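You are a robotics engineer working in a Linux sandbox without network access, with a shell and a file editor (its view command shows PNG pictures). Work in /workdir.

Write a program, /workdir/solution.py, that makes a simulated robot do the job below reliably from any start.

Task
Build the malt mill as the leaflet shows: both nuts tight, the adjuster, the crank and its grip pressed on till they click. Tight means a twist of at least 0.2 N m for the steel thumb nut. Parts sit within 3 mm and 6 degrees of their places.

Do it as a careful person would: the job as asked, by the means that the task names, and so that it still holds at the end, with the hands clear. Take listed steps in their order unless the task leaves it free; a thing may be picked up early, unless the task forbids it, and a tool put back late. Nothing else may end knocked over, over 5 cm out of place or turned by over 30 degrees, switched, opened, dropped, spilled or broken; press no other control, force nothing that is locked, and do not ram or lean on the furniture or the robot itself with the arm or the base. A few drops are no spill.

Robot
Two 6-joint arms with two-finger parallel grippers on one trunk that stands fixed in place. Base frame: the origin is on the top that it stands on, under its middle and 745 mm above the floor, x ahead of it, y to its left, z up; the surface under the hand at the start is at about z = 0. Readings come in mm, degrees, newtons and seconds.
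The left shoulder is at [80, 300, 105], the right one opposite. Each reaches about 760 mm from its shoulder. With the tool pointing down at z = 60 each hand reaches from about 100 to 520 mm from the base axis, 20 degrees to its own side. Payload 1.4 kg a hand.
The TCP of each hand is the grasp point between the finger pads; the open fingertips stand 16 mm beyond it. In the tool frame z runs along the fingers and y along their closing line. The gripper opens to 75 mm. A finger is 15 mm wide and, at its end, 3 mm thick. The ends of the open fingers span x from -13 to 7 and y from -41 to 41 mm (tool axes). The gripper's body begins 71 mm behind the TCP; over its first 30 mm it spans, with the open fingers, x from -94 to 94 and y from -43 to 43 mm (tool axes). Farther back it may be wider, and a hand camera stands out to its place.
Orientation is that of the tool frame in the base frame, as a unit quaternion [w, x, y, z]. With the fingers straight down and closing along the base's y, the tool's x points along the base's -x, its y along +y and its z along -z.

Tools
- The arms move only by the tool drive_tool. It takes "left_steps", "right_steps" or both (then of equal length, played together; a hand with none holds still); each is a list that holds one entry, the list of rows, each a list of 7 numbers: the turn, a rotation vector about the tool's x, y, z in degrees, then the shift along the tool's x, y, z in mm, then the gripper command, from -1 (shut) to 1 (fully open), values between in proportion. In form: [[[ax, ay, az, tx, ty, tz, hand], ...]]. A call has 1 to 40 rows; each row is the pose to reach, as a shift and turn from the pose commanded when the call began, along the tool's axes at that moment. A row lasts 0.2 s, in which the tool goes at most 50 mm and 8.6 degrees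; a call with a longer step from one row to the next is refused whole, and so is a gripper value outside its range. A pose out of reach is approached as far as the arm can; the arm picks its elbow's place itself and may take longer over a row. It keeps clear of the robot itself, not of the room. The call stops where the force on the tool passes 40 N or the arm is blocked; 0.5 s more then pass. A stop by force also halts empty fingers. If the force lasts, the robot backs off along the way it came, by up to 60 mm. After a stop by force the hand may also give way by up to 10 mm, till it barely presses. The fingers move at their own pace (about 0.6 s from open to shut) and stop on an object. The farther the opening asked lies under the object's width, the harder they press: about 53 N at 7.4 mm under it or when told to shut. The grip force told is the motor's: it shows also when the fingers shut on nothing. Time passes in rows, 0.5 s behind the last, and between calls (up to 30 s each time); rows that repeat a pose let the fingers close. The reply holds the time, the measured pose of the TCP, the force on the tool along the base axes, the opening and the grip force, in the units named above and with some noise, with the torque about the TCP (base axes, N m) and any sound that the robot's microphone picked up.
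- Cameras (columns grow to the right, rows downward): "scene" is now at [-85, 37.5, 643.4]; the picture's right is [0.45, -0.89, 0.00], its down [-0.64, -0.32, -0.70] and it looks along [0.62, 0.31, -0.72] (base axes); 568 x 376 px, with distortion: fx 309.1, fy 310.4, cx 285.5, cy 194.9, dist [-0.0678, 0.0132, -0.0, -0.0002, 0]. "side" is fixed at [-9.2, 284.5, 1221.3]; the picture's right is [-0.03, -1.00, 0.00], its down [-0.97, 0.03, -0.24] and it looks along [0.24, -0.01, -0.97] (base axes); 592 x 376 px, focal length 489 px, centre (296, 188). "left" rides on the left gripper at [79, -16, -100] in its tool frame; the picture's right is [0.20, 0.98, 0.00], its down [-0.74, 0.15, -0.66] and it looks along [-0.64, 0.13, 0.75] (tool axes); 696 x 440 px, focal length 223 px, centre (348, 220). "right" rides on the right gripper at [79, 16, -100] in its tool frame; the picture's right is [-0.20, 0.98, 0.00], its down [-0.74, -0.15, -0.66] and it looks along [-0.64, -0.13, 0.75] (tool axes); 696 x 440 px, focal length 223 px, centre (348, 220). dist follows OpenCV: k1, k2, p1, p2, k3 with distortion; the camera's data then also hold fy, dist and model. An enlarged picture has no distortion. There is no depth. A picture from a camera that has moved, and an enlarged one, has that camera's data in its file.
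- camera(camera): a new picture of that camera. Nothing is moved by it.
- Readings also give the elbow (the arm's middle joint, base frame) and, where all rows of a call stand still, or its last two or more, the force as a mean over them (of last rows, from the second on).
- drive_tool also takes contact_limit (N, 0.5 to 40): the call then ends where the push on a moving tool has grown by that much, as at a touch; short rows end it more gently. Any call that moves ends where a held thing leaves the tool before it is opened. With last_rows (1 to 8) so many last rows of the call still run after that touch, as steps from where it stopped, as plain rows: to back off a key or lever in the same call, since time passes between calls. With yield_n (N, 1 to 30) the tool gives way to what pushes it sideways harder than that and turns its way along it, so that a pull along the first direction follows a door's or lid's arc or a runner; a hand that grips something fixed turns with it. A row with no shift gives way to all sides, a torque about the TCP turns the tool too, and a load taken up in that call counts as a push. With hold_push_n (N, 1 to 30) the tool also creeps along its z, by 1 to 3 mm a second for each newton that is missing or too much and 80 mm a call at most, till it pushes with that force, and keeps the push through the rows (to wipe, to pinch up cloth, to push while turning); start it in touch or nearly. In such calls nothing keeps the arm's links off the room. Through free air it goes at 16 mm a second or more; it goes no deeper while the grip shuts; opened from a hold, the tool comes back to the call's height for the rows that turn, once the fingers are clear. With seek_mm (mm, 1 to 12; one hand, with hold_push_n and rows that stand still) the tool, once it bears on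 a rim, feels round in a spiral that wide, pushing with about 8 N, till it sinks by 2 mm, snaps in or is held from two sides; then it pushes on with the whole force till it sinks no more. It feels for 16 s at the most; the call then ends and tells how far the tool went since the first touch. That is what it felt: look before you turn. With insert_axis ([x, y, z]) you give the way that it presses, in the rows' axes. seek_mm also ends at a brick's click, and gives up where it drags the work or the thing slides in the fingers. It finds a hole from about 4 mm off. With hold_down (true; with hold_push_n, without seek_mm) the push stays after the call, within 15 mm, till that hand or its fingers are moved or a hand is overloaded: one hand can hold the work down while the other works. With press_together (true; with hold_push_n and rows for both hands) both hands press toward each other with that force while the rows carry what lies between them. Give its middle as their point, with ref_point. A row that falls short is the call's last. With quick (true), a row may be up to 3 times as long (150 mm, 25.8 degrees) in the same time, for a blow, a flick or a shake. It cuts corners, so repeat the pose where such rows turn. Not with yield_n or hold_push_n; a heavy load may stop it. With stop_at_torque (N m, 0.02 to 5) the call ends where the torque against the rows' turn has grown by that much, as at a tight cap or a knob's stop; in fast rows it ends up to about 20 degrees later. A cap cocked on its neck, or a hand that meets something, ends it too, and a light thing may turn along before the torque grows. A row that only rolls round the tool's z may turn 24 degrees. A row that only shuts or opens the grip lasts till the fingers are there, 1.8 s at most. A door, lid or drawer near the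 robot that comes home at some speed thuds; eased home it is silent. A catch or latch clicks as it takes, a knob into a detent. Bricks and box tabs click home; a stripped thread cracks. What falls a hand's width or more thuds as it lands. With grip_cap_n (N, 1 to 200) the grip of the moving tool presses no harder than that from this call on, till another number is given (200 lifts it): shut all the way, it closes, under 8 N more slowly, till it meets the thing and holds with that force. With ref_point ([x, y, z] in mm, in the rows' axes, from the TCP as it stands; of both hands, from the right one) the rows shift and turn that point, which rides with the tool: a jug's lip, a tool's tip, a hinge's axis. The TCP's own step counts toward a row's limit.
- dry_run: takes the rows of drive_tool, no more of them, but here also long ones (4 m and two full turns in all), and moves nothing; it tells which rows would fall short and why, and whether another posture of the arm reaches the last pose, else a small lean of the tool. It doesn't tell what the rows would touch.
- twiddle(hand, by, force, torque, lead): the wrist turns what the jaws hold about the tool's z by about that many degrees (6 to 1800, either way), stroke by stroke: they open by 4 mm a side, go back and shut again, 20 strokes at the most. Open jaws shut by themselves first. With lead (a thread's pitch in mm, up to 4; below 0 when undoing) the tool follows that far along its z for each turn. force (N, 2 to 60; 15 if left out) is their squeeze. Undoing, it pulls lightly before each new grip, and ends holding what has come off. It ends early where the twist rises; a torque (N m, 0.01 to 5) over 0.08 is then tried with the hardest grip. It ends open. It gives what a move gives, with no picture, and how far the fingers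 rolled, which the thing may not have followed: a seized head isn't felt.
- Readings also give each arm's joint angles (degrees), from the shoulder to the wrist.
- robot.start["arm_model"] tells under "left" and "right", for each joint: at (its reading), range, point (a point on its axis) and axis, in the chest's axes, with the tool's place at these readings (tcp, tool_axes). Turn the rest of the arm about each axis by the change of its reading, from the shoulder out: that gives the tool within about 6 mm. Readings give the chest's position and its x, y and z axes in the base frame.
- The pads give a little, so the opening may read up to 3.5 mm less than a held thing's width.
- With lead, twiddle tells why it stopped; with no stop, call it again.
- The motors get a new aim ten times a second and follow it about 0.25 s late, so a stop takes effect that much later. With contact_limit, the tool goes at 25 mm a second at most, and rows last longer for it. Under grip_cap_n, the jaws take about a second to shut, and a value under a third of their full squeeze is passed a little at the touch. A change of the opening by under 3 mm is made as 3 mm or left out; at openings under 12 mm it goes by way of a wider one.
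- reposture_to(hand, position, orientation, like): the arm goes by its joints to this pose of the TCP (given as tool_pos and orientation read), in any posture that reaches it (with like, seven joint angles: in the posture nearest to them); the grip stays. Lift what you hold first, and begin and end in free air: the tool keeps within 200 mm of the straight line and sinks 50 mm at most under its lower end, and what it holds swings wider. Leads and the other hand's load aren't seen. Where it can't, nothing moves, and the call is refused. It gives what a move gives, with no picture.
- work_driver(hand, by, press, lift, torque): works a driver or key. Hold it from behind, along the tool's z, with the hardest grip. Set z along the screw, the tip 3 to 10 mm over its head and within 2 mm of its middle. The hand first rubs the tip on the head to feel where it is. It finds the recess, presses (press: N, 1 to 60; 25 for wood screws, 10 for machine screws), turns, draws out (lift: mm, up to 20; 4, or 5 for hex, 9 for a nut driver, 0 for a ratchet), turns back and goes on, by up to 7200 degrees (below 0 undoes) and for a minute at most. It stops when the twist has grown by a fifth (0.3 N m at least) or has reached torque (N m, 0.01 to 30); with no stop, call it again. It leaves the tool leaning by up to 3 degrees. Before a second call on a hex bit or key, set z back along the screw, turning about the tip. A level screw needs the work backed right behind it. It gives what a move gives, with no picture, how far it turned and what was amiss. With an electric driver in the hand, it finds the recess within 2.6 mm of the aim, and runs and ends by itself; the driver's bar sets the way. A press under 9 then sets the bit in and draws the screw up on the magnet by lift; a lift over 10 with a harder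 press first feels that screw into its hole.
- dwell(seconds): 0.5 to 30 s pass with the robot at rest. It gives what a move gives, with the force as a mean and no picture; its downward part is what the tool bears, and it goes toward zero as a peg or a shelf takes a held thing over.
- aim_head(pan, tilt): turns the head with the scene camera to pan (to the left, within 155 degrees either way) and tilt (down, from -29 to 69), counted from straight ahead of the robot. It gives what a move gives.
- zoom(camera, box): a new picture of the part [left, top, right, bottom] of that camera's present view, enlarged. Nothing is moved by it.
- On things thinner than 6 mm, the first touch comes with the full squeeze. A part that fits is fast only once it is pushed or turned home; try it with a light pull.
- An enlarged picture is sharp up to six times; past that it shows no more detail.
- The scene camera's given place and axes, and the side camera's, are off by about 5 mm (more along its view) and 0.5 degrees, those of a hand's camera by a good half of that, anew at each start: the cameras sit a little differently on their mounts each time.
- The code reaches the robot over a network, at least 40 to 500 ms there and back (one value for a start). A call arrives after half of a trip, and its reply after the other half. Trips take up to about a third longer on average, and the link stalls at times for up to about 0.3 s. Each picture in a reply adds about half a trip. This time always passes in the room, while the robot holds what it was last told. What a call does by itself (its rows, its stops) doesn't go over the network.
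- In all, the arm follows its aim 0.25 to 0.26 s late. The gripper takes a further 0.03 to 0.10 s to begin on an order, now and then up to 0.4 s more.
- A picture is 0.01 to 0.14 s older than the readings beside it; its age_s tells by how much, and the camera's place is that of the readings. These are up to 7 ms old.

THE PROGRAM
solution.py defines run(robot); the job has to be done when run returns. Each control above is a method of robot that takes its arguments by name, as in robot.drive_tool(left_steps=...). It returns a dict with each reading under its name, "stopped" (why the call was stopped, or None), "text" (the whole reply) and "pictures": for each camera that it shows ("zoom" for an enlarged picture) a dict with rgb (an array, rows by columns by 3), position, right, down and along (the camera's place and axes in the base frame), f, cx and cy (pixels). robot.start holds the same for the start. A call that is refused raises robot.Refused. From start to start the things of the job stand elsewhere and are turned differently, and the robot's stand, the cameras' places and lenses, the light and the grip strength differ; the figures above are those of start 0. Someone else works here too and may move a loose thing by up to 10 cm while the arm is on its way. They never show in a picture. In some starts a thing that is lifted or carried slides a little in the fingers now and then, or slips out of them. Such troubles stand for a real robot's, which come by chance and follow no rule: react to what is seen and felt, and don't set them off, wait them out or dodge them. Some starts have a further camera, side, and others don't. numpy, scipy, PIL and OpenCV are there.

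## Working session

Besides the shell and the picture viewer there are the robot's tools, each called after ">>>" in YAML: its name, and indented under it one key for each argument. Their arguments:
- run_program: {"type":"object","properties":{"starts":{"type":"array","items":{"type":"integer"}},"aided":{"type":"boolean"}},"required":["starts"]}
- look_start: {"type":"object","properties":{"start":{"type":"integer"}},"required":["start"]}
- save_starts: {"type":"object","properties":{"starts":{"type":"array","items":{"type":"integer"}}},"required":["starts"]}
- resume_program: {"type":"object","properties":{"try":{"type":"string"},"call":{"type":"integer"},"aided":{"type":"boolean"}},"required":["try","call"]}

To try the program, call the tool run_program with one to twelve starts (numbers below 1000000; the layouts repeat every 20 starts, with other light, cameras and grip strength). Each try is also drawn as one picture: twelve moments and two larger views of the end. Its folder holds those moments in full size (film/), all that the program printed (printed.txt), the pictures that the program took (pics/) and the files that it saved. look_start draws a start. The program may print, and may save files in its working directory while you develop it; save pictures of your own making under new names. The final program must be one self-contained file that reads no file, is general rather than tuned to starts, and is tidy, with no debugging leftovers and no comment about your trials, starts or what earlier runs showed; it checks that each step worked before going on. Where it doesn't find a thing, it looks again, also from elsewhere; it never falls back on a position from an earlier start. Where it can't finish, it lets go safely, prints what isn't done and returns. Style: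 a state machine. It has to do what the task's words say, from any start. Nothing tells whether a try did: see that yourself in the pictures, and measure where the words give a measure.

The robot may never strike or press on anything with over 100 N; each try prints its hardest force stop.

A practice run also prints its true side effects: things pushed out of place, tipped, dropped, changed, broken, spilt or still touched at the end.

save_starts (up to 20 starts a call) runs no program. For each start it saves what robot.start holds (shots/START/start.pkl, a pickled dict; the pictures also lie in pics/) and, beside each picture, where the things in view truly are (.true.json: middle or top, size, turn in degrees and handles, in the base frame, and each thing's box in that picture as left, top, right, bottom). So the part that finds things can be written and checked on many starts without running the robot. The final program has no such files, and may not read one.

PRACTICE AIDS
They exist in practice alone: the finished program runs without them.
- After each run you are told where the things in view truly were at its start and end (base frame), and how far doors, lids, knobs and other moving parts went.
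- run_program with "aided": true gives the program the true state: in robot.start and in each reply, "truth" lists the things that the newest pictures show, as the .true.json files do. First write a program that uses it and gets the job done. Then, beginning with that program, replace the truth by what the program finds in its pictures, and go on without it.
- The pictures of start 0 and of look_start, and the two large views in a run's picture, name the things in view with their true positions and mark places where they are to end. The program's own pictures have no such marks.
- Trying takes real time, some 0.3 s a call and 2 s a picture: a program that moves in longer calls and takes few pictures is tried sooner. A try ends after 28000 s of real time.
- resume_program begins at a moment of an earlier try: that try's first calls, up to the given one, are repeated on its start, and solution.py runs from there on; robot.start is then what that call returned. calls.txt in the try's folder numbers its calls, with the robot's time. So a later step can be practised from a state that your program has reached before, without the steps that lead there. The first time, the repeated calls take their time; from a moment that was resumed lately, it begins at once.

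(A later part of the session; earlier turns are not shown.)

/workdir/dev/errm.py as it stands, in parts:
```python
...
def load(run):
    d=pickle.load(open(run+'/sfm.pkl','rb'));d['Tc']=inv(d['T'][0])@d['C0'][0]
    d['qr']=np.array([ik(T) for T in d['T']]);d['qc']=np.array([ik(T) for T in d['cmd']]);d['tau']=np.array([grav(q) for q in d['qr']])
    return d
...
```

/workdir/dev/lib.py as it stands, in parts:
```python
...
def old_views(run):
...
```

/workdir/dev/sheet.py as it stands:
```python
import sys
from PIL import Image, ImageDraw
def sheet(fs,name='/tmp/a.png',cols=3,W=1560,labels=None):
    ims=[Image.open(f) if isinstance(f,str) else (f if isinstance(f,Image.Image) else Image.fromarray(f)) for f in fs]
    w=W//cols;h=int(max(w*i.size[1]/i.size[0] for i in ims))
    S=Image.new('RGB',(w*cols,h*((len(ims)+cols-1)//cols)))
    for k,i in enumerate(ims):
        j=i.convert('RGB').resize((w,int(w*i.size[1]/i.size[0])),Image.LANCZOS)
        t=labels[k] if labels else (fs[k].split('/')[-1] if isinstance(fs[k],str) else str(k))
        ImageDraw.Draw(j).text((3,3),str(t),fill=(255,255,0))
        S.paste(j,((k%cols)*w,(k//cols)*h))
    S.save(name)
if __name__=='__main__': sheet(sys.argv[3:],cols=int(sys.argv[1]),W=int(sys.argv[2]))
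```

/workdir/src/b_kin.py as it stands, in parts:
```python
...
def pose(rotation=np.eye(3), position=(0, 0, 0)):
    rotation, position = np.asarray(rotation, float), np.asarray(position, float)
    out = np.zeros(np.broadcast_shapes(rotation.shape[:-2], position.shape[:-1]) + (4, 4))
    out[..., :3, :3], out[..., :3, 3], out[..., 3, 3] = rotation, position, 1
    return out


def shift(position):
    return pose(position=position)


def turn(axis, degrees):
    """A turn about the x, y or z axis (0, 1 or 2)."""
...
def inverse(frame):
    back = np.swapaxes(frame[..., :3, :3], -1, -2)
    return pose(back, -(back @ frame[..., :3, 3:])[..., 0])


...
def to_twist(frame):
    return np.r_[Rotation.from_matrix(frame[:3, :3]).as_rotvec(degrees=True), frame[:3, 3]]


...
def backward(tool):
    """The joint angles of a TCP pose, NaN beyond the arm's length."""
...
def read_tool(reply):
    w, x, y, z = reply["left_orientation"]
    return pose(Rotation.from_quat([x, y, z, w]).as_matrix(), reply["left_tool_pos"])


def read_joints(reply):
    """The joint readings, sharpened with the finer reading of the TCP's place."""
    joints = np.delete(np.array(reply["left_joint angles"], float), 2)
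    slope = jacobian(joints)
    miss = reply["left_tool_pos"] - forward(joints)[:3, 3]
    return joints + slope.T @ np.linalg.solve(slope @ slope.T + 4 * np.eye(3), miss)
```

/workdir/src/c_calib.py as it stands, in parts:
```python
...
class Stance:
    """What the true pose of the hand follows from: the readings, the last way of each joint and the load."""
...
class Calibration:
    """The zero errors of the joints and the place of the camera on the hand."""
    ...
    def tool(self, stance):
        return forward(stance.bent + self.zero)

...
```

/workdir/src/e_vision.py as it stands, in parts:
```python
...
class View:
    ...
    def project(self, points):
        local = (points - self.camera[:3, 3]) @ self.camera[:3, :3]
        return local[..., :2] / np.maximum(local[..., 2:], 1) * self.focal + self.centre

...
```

```bash
cd /workdir && grep -v '^right\|^chest\|^head\|elbow' runs/009_start0/printed.txt | head -80 | cut -c1-220
```

```text
time_s: 1.0
left_tool_pos: [415.0, 295.9, 221.9]
left_orientation: [0.176, 0.003, 0.984, -0.002]
left_wrist_force: [1.1, -0.4, 1.3]
left_wrist_torque: [0.02, 0.02, -0.03]
left_grip_width: 75.0
left_finger_force: 0.1
left_joint angles: [0.6, 13.6, 0.0, 66.6, 79.6, 89.9, 0.3]
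go 4.7 [ 0.09  0.2  -0.7   0.57 -0.18  0.02] [ 0.48 -1.    1.76] [0.0, 1.1, 1.0] None
go 6.4 [-0.    0.37 -0.22  0.28  0.21 -0.08] [-0.6  0.4 -0.9] [1.0, 1.0, 1.3] None
dw 7.6 [ 0.03  0.32 -0.31  0.25  0.2  -0.07] [-0.1  0.5 -0.4] [0.0, -0.1, -0.4] None
dw 8.8 [ 0.03  0.32 -0.31  0.25  0.2  -0.07] [-0.1  0.5 -0.4] [-0.2, 0.1, 0.9] None
dw 10.0 [ 0.03  0.32 -0.31  0.25  0.2  -0.07] [-0.1  0.5 -0.4] [-0.1, 0.3, 1.3] None
dw 11.2 [ 0.02  0.32 -0.31  0.24  0.2  -0.07] [-0.1  0.6 -0.4] [-0.6, 0.1, 0.4] None
dw 14.9 [ 0.02  0.3  -0.32  0.26  0.21 -0.08] [-0.2  0.6 -0.2] [0.5, -0.1, 0.5] None
dw 18.6 [ 0.01  0.29 -0.33  0.25  0.21 -0.08] [-0.2  0.7 -0.1] [0.5, 0.8, -0.3] None
step y 19.5 [-0.02  0.43 -0.57  0.33  0.21 -0.19] [0.1 1.3 0.1] [0.2, -0.5, -0.4] None
step y 20.4 [-0.11  0.38 -0.59  0.35  0.2  -0.31] [-0.3  1.7  0.4] [-0.2, -0.2, 0.1] None
step y 21.3 [-0.08  0.51 -0.73  0.34  0.18 -0.31] [0.3 1.9 0.2] [0.2, -0.6, 0.3] None
step y 22.2 [-0.19  0.4  -0.55  0.3   0.18 -0.33] [-0.5  2.   0.1] [-0.4, 0.2, -1.0] None
step y 23.1 [-0.13  0.55 -0.56  0.22  0.19 -0.24] [ 0.1  2.1 -0.7] [-1.3, -1.0, -1.6] None
step -y 24.0 [-0.06  0.36 -0.32  0.17  0.21 -0.14] [-0.2  1.3 -0.6] [-0.9, 0.0, 0.7] None
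step -y 24.9 [-0.01  0.18 -0.06  0.13  0.2  -0.12] [-0.6  0.4 -0.6] [0.1, 0.1, 0.0] None
step -y 25.8 [ 0.08  0.05  0.03  0.09  0.21 -0.01] [-0.5 -0.2 -0.3] [0.0, 0.0, 0.0] None
step -y 26.7 [ 0.06 -0.13 -0.07  0.1   0.17  0.02] [-0.3 -0.1  1. ] [0.1, 0.8, 0.0] None
step -y 27.6 [ 0.04 -0.3   0.16  0.03  0.19  0.03] [-0.9 -0.4  1. ] [0.1, -0.6, -0.6] None
slow 30.7 [-0.06 -0.27  0.47 -0.32  0.19 -0.07] [-1.2  0.2 -0.5] [0.9, 1.1, 0.8] None
dw 31.9 [-0.06 -0.27  0.47 -0.33  0.19 -0.07] [-1.1  0.2 -0.5] [-0.2, 0.0, 0.2] None
dw 33.1 [-0.06 -0.27  0.47 -0.33  0.19 -0.07] [-1.1  0.2 -0.5] [0.3, 0.1, 1.3] None
dw 34.3 [-0.06 -0.28  0.46 -0.33  0.2  -0.07] [-1.1  0.3 -0.4] [0.2, -0.4, 0.3] None
fast+rest 36.6 [ 0.05  0.34  0.35 -0.36  0.19 -0.07] [-0.6 -0.1 -3.3] [0.0, 0.1, -0.3] None
dw 37.8 [ 0.05  0.34  0.35 -0.36  0.19 -0.07] [-0.6 -0.1 -3.3] [-0.6, -0.1, 0.7] None
dw 39.0 [ 0.05  0.34  0.35 -0.36  0.19 -0.07] [-0.6 -0.1 -3.3] [0.4, -0.4, 0.3] None
touch 43.7 [ 0.04  1.41  2.96 -4.37  0.19 -0.17] [ -0.8  -0.1 -20.7] [0.5, -0.2, -0.4] stopped in row 20 (left hand): the force on the tool changed by as much as was asked; the commanded pose now lies on the row's line, 
time_s: 43.7
left_tool_pos: [290.8, 520.1, 30.7]
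left_orientation: [0.001, -0.344, 0.939, -0.002]
left_wrist_force: [0.5, -0.2, -0.4]
left_wrist_torque: [-0.02, 0.0, -0.02]
left_grip_width: 0.0
left_finger_force: 34.6
left_joint angles: [-43.3, 22.9, 0.0, 98.7, 58.4, 89.8, -3.1]
left joints allow a turn about the tool's z of: [120.0, -120.0]
stopped in row 20 (left hand): the force on the tool changed by as much as was asked; the commanded pose now lies on the row's line, as far along as the tool got
dw 44.9 [ 0.11  1.36  2.97 -4.29  0.21 -0.08] [ -0.7  -0.6 -20.4] [-0.8, 0.2, -0.2] None
dw 46.1 [ 0.11  1.36  2.97 -4.29  0.21 -0.08] [ -0.7  -0.6 -20.4] [-0.5, -1.4, 1.4] None
push 47.8 [ 0.02  1.83  2.2  -3.34  0.2  -0.07] [ -1.3  -0.5 -19.5] [0.4, 0.5, 10.5] None
time_s: 47.8
left_tool_pos: [291.3, 520.5, 29.5]
left_orientation: [0.006, -0.343, 0.939, 0.0]
left_wrist_force: [0.4, 0.5, 10.5]
left_mean force: [0.48, 0.69, 9.52]
left_wrist_torque: [-0.04, 0.08, 0.0]
left_grip_width: 0.0
left_finger_force: 34.1
left_joint angles: [-43.3, 22.5, 0.0, 99.5, 57.4, 89.8, -3.2]
left joints allow a turn about the tool's z of: [120.0, -120.0]
dw 49.0 [ 0.04  1.82  2.2  -3.33  0.19 -0.07] [ -1.2  -0.6 -19.4] [0.1, 0.3, 9.9] None
dw 50.2 [ 0.04  1.82  2.2  -3.33  0.19 -0.07] [ -1.2  -0.6 -19.4] [-0.2, 0.7, 9.6] None
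up20 51.3 [ 0.03  1.83  3.27 -4.86  0.2  -0.07] [ -0.9  -0.2 -24.3] [-0.9, -0.6, -0.3] None
{'stopped': None, 'text': 'every row is in reach', 'every row is in reach': '', 'pictures': {}}
sync 52.4 [ 0.05 -0.39 -0.34  0.28  0.19 -0.17] [0.5 1.  3.4] [-0.9, 0.6, -0.6] None
z40 53.7 [ 0.05 -0.04  0.02 -0.06  0.19 -0.17] [-0.1  0.4  0.1] [0.6, 0.5, 1.0] None
z37 55.0 [ 0.11  0.15 -0.11 -0.08  0.21 -0.08] [ 0.5  0.6 -0.4] [0.0, 0.0, 0.0] None
z34 56.4 [ 0.1   0.33 -0.11  0.05  0.21 -0.08] [-0.1  0.1 -1.3] [0.2, 0.8, 0.8] None
z31 57.6 [ 0.07  0.42 -0.19  0.01  0.23 -0.08] [ 0.1  0.6 -1.5] [0.6, -1.5, 0.8] None
z28 59.0 [ 0.04  0.38 -0.04 -0.04  0.19 -0.07] [-0.3  0.2 -1.9] [0.0, -0.9, 0.9] None
z25 60.2 [ 0.04  0.57  0.38 -0.65  0.19 -0.07] [-0.4  0.2 -4.8] [-0.4, 0.3, 3.1] None
z22 61.5 [ 0.04  0.78  0.79 -1.27  0.19 -0.07] [-0.4  0.2 -7.7] [-0.1, -0.2, 5.4] None
z19 62.8 [-0.07  0.99  1.19 -1.89  0.2  -0.07] [ -0.8   0.6 -10.6] [0.4, -0.3, 7.5] None
z16 64.1 [-0.    1.21  1.54 -2.45  0.21 -0.08] [ -0.6   0.4 -13.4] [0.7, 0.9, 9.5] None
z13 65.4 [ 0.06  1.93  1.29 -2.41  0.18 -0.07] [ -0.2   0.1 -16.2] [0.8, -0.3, 9.3] None
z10 66.7 [ 0.07  2.16  1.67 -3.02  0.18 -0.07] [ -0.2   0.  -19.1] [-0.4, -0.2, 10.1] None
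z7 68.0 [ 0.06  2.39  2.03 -3.61  0.18  0.03] [ -0.2   0.  -22. ] [0.2, 0.1, 12.2] None
z4 69.3 [ 0.03  3.02  1.89 -3.71  0.2  -0.07] [ -0.3   0.3 -24.8] [-0.3, 0.5, 14.7] None
z1 70.6 [ 0.09  3.27  2.24 -4.32  0.22  0.02] [ -0.1   0.1 -27.7] [0.5, 0.4, 16.9] None
```

```bash
cd /workdir
python3 - <<'E'
import json,glob,pickle,sys
sys.path.insert(0,'/workdir/dev')
from lib import *
for s in [0,1,2,3,4,5,6,7,12,17,104,305,1006]:
    S=pickle.load(open(f'/workdir/shots/{s}/start.pkl','rb'));p=S['pictures']['left']
    M=inverse(read_tool(S))@pose(np.c_[p['right'],p['down'],p['along']],p['position'])
    print(s,p['rgb'].shape,p['f'],p['cx'],p['cy'],p.get('dist'),to_twist(inverse(CAMERA_MOUNT)@M),S['left_tool_pos'],read_joints(S),list(S['pictures']))
print(S.keys()); print(S['arm_model']['left'])
c=Calibration(*pickle.load(open('/workdir/runs/007_start0/cal2.pkl','rb'))[:2])
print(c.tool(Stance(backward(shift([290.8,520.1,30.5])@turn(2,40)@turn(1,180)),np.zeros(6))))
E
ls runs/004_start0/pics runs/006_start0/pics | grep png | tr '\n' ' '
```

```text
0 (440, 696, 3) 223.1 348.0 220.0 None [-0.09  0.03  0.04 -0.8  -0.27  0.19] [396.4, 296.5, 129.8] [ 0.41 25.99 71.72 83.74 89.7   0.3 ] ['scene', 'right', 'left', 'side']
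1 (440, 696, 3) 223.1 348.0 220.0 None [-0.   -0.01 -0.06  1.02 -0.59 -0.1 ] [398.5, 296.4, 119.3] [ 0.37 25.8  74.29 80.89 89.61  0.4 ] ['scene', 'right', 'left', 'side']
2 (440, 696, 3) 223.1 348.0 220.0 None [-0.07 -0.   -0.04  0.99 -0.28  0.11] [188.8, 628.2, 118.3] [-62.19  21.08  80.99  77.    90.1  -62.1 ] ['scene', 'right', 'left', 'side']
3 (440, 696, 3) 223.1 348.0 220.0 None [-0.12 -0.   -0.07 -0.83 -0.08  0.14] [159.3, 540.7, 123.6] [-58.89   1.32 103.63  74.61  90.59 -58.9 ] ['scene', 'right', 'left', 'side']
4 (440, 696, 3) 223.1 348.0 220.0 None [-0.13  0.01 -0.01  0.92 -0.72  0.02] [397.6, 297.0, 124.0] [ 0.38 25.91 73.11 82.2  89.81  0.3 ] ['scene', 'right', 'left', 'side']
5 (440, 696, 3) 223.1 348.0 220.0 None [-0.14  0.12 -0.07 -0.07  0.68  0.85] [160.0, 541.0, 127.9] [-58.98   1.26 102.67  75.41  90.29 -58.9 ] ['scene', 'right', 'left', 'side']
6 (440, 696, 3) 223.1 348.0 220.0 None [ 0.01  0.08 -0.11 -0.49 -0.66 -0.18] [398.0, 297.2, 123.9] [ 0.38 25.88 73.16 82.07 89.91  0.4 ] ['scene', 'right', 'left', 'side']
7 (440, 696, 3) 223.1 348.0 220.0 None [-0.02 -0.   -0.06 -1.22  0.37  0.68] [397.8, 297.3, 122.3] [ 0.33 25.88 73.54 81.75 89.88  0.5 ] ['scene', 'right', 'left', 'side']
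12 (440, 696, 3) 223.1 348.0 220.0 None [-0.05  0.06 -0.01  1.02  0.22  0.52] [398.7, 296.7, 125.1] [ 0.38 26.13 72.52 82.5  89.71  0.3 ] ['scene', 'right', 'left', 'side']
17 (440, 696, 3) 223.1 348.0 220.0 None [-0.01  0.17  0.02 -0.69  0.52  0.9 ] [396.4, 297.5, 127.9] [ 0.35 26.02 72.13 83.39 89.73 -0.41] ['scene', 'right', 'left', 'side']
104 (440, 696, 3) 223.1 348.0 220.0 None [ 0.02  0.05 -0.1  -0.22  0.74  0.78] [397.8, 296.9, 124.2] [ 0.39 25.89 73.08 82.19 89.8   0.3 ] ['scene', 'right', 'left', 'side']
305 (440, 696, 3) 223.1 348.0 220.0 None [ 0.13  0.03 -0.02 -0.62  0.45  0.64] [159.8, 541.2, 127.5] [-58.98   1.32 102.7   75.38  90.39 -58.9 ] ['scene', 'right', 'left', 'side']
1006 (440, 696, 3) 223.1 348.0 220.0 None [-0.1   0.04 -0.1   0.31  0.17  0.52] [397.7, 297.3, 123.8] [ 0.37 25.8  73.3  82.   89.92  0.4 ] ['scene', 'right', 'left', 'side']
dict_keys(['stopped', 'text', 'time_s', 'left_tool_pos', 'left_orientation', 'left_wrist_force', 'left_wrist_torque', 'left_grip_width', 'left_finger_force', 'left_joint angles', 'left_elbow', 'right_tool_pos', 'right_orientation', 'right_wrist_force', 'right_wrist_torque', 'right_grip_width', 'right_finger_force', 'right_joint angles', 'right_elbow', 'chest position', 'chest axes', 'head pan, tilt', 'pictures', 'arm_model'])
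{'at': [0.36, 25.84, 0.0, 73.28, 82.02, 89.86, 0.4], 'range': [[-148.0, 173.0], [-88.0, 118.0], [0.0, 0.0], [2.0, 175.0], [-88.0, 88.0], [2.0, 178.0], [-118.0, 118.0]], 'point': [[60.0, 300.0, -40.9], [80.0, 299.9, 0.0], [80.0, 299.9, 0.0], [195.1, 299.1, 237.6], [446.5, 297.6, 258.1], [484.5, 297.4, 183.3], [444.3, 297.5, 148.8]], 'axis': [[0.0, 0.0, -1.0], [0.0062, 1.0, 0.0], [0.0, 0.0, 0.0], [0.0062, 1.0, 0.0], [0.0062, 1.0, 0.0], [0.9998, -0.0062, -0.0198], [0.0198, 0.0023, 0.9998]], 'slides': [False, False, False, False, False, False, False], 'tcp': [397.7, 297.2, 18.7], 'tool_axes': [[-0.9998, -0.0007, 0.0198], [-0.0008, 1.0, -0.0023], [-0.0198, -0.0023, -0.9998]]}
[[ -0.74  -0.67   0.03 300.35]
 [ -0.67   0.74   0.03 528.08]
 [ -0.04   0.01  -1.    25.29]
 [  0.     0.     0.     1.  ]]
000_left.png 000_right.png 000_scene.png 000_side.png 005_scene.png 006_side.png 007_zoom.png 008_zoom.png 009_zoom.png 010_zoom.png 011_zoom.png 012_zoom.png 013_zoom.png 014_zoom.png 015_zoom.png 000_left.png 000_right.png 000_scene.png 000_side.png 008_scene.png 009_zoom.png 010_side.png 011_zoom.png 012_right.png 013_zoom.png 017_scene.png 018_zoom.png 019_side.png 020_zoom.png 021_right.png 022_zoom.png 026_scene.png 027_zoom.png 028_side.png 029_zoom.png 030_right.png 031_zoom.png 035_scene.png 036_side.png 037_right.png 038_zoom.png 042_scene.png 043_side.png 044_right.png 048_scene.png 049_side.png 050_zoom.png 051_right.png 055_scene.png 056_side.png 057_zoom.png 058_right.png 059_left.png 061_left.png 
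```

```bash
cd /workdir && python3 dev/sheet.py 3 1800 runs/006_start0/pics/{013,022,031,038}_zoom.png runs/006_start0/pics/{059,061}_left.png
```

```text
(no output)
```

View /tmp/a.png

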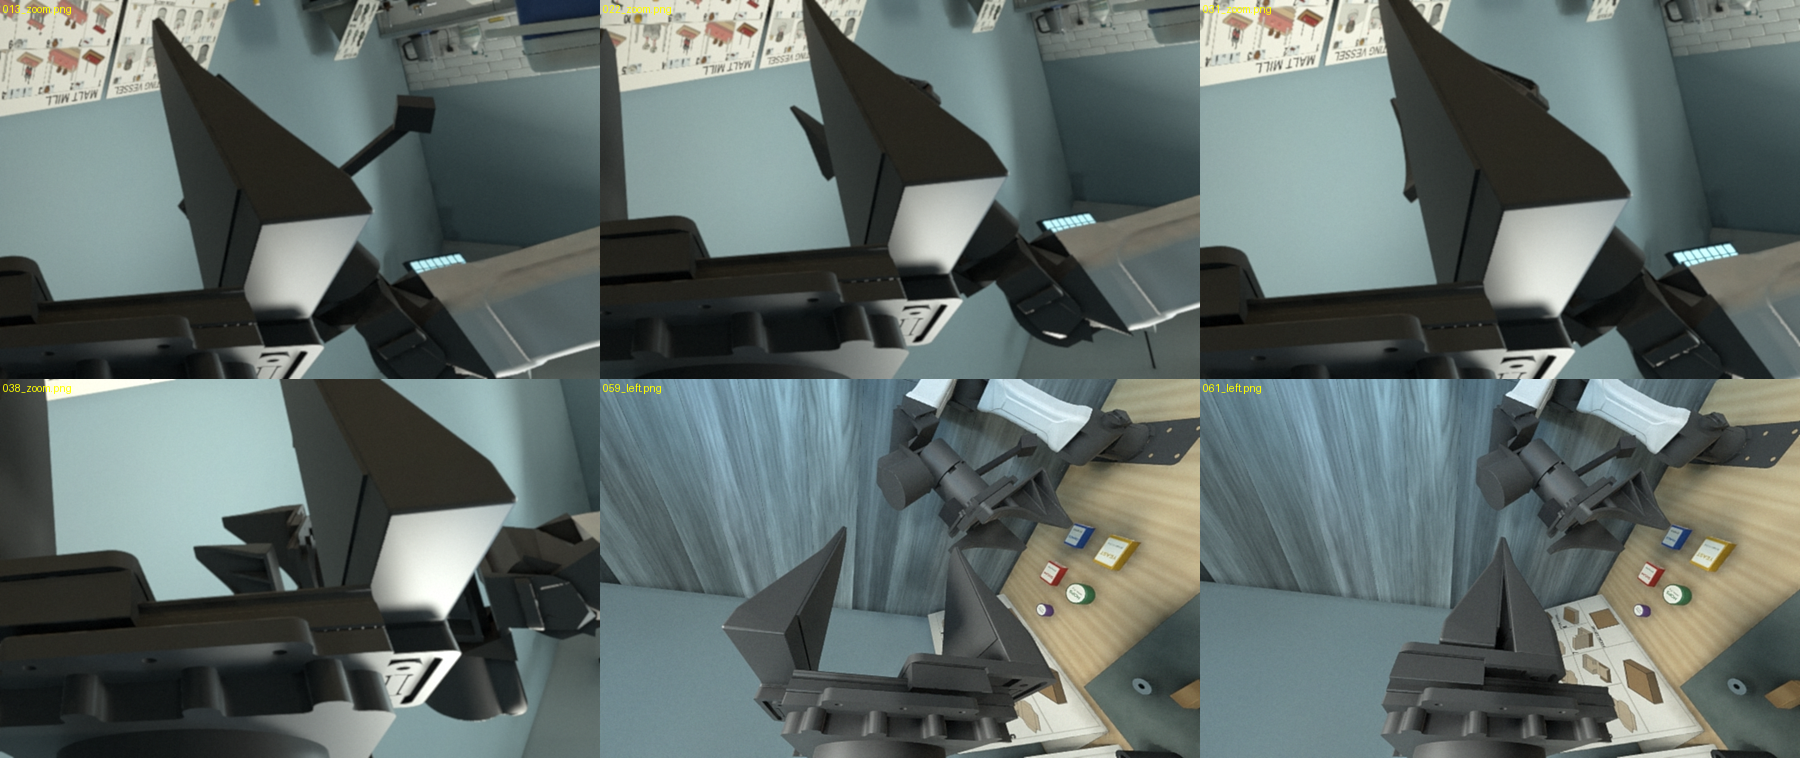

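```bash
cd /workdir && cat > /tmp/s.py <<'E'
import sys;sys.path.insert(0,'/workdir/dev')
from lib import *
c=Calibration(*pickle.load(open('/workdir/runs/007_start0/cal2.pkl','rb'))[:2]);print(c.mount)
V=old_views('/workdir/runs/008_start0');ims=[]
for v in [V[5]]+old_views('/workdir/runs/007_start0')[:1]:
  v.camera=c.mount
  for side in(-1,1):
    x,z=np.meshgrid(np.arange(-60,20,.1),np.arange(25,-55,-.1));P=np.stack([x,0*x+side*37.5,z],-1)
    im=cv2.remap((255*(v.rgb/255.)**.5).astype('u1'),v.project(P).astype('f4'),None,cv2.INTER_CUBIC)
    for k in range(-60,20,10): im[::4,int((k+60)*10)]=(255,0,0) if k==0 else (0,255,0)
    for k in range(-50,25,10): im[int((25-k)*10),::4]=(255,0,0) if k==0 else (0,255,0)
    ims.append(im)
sheet(ims,cols=4,W=2000)
E
python3 /tmp/s.py
```

```text
[[  0.2   -0.74  -0.65  73.74]
 [  0.98   0.16   0.13 -15.26]
 [  0.    -0.66   0.75 -97.46]
 [  0.     0.     0.     1.  ]]
```

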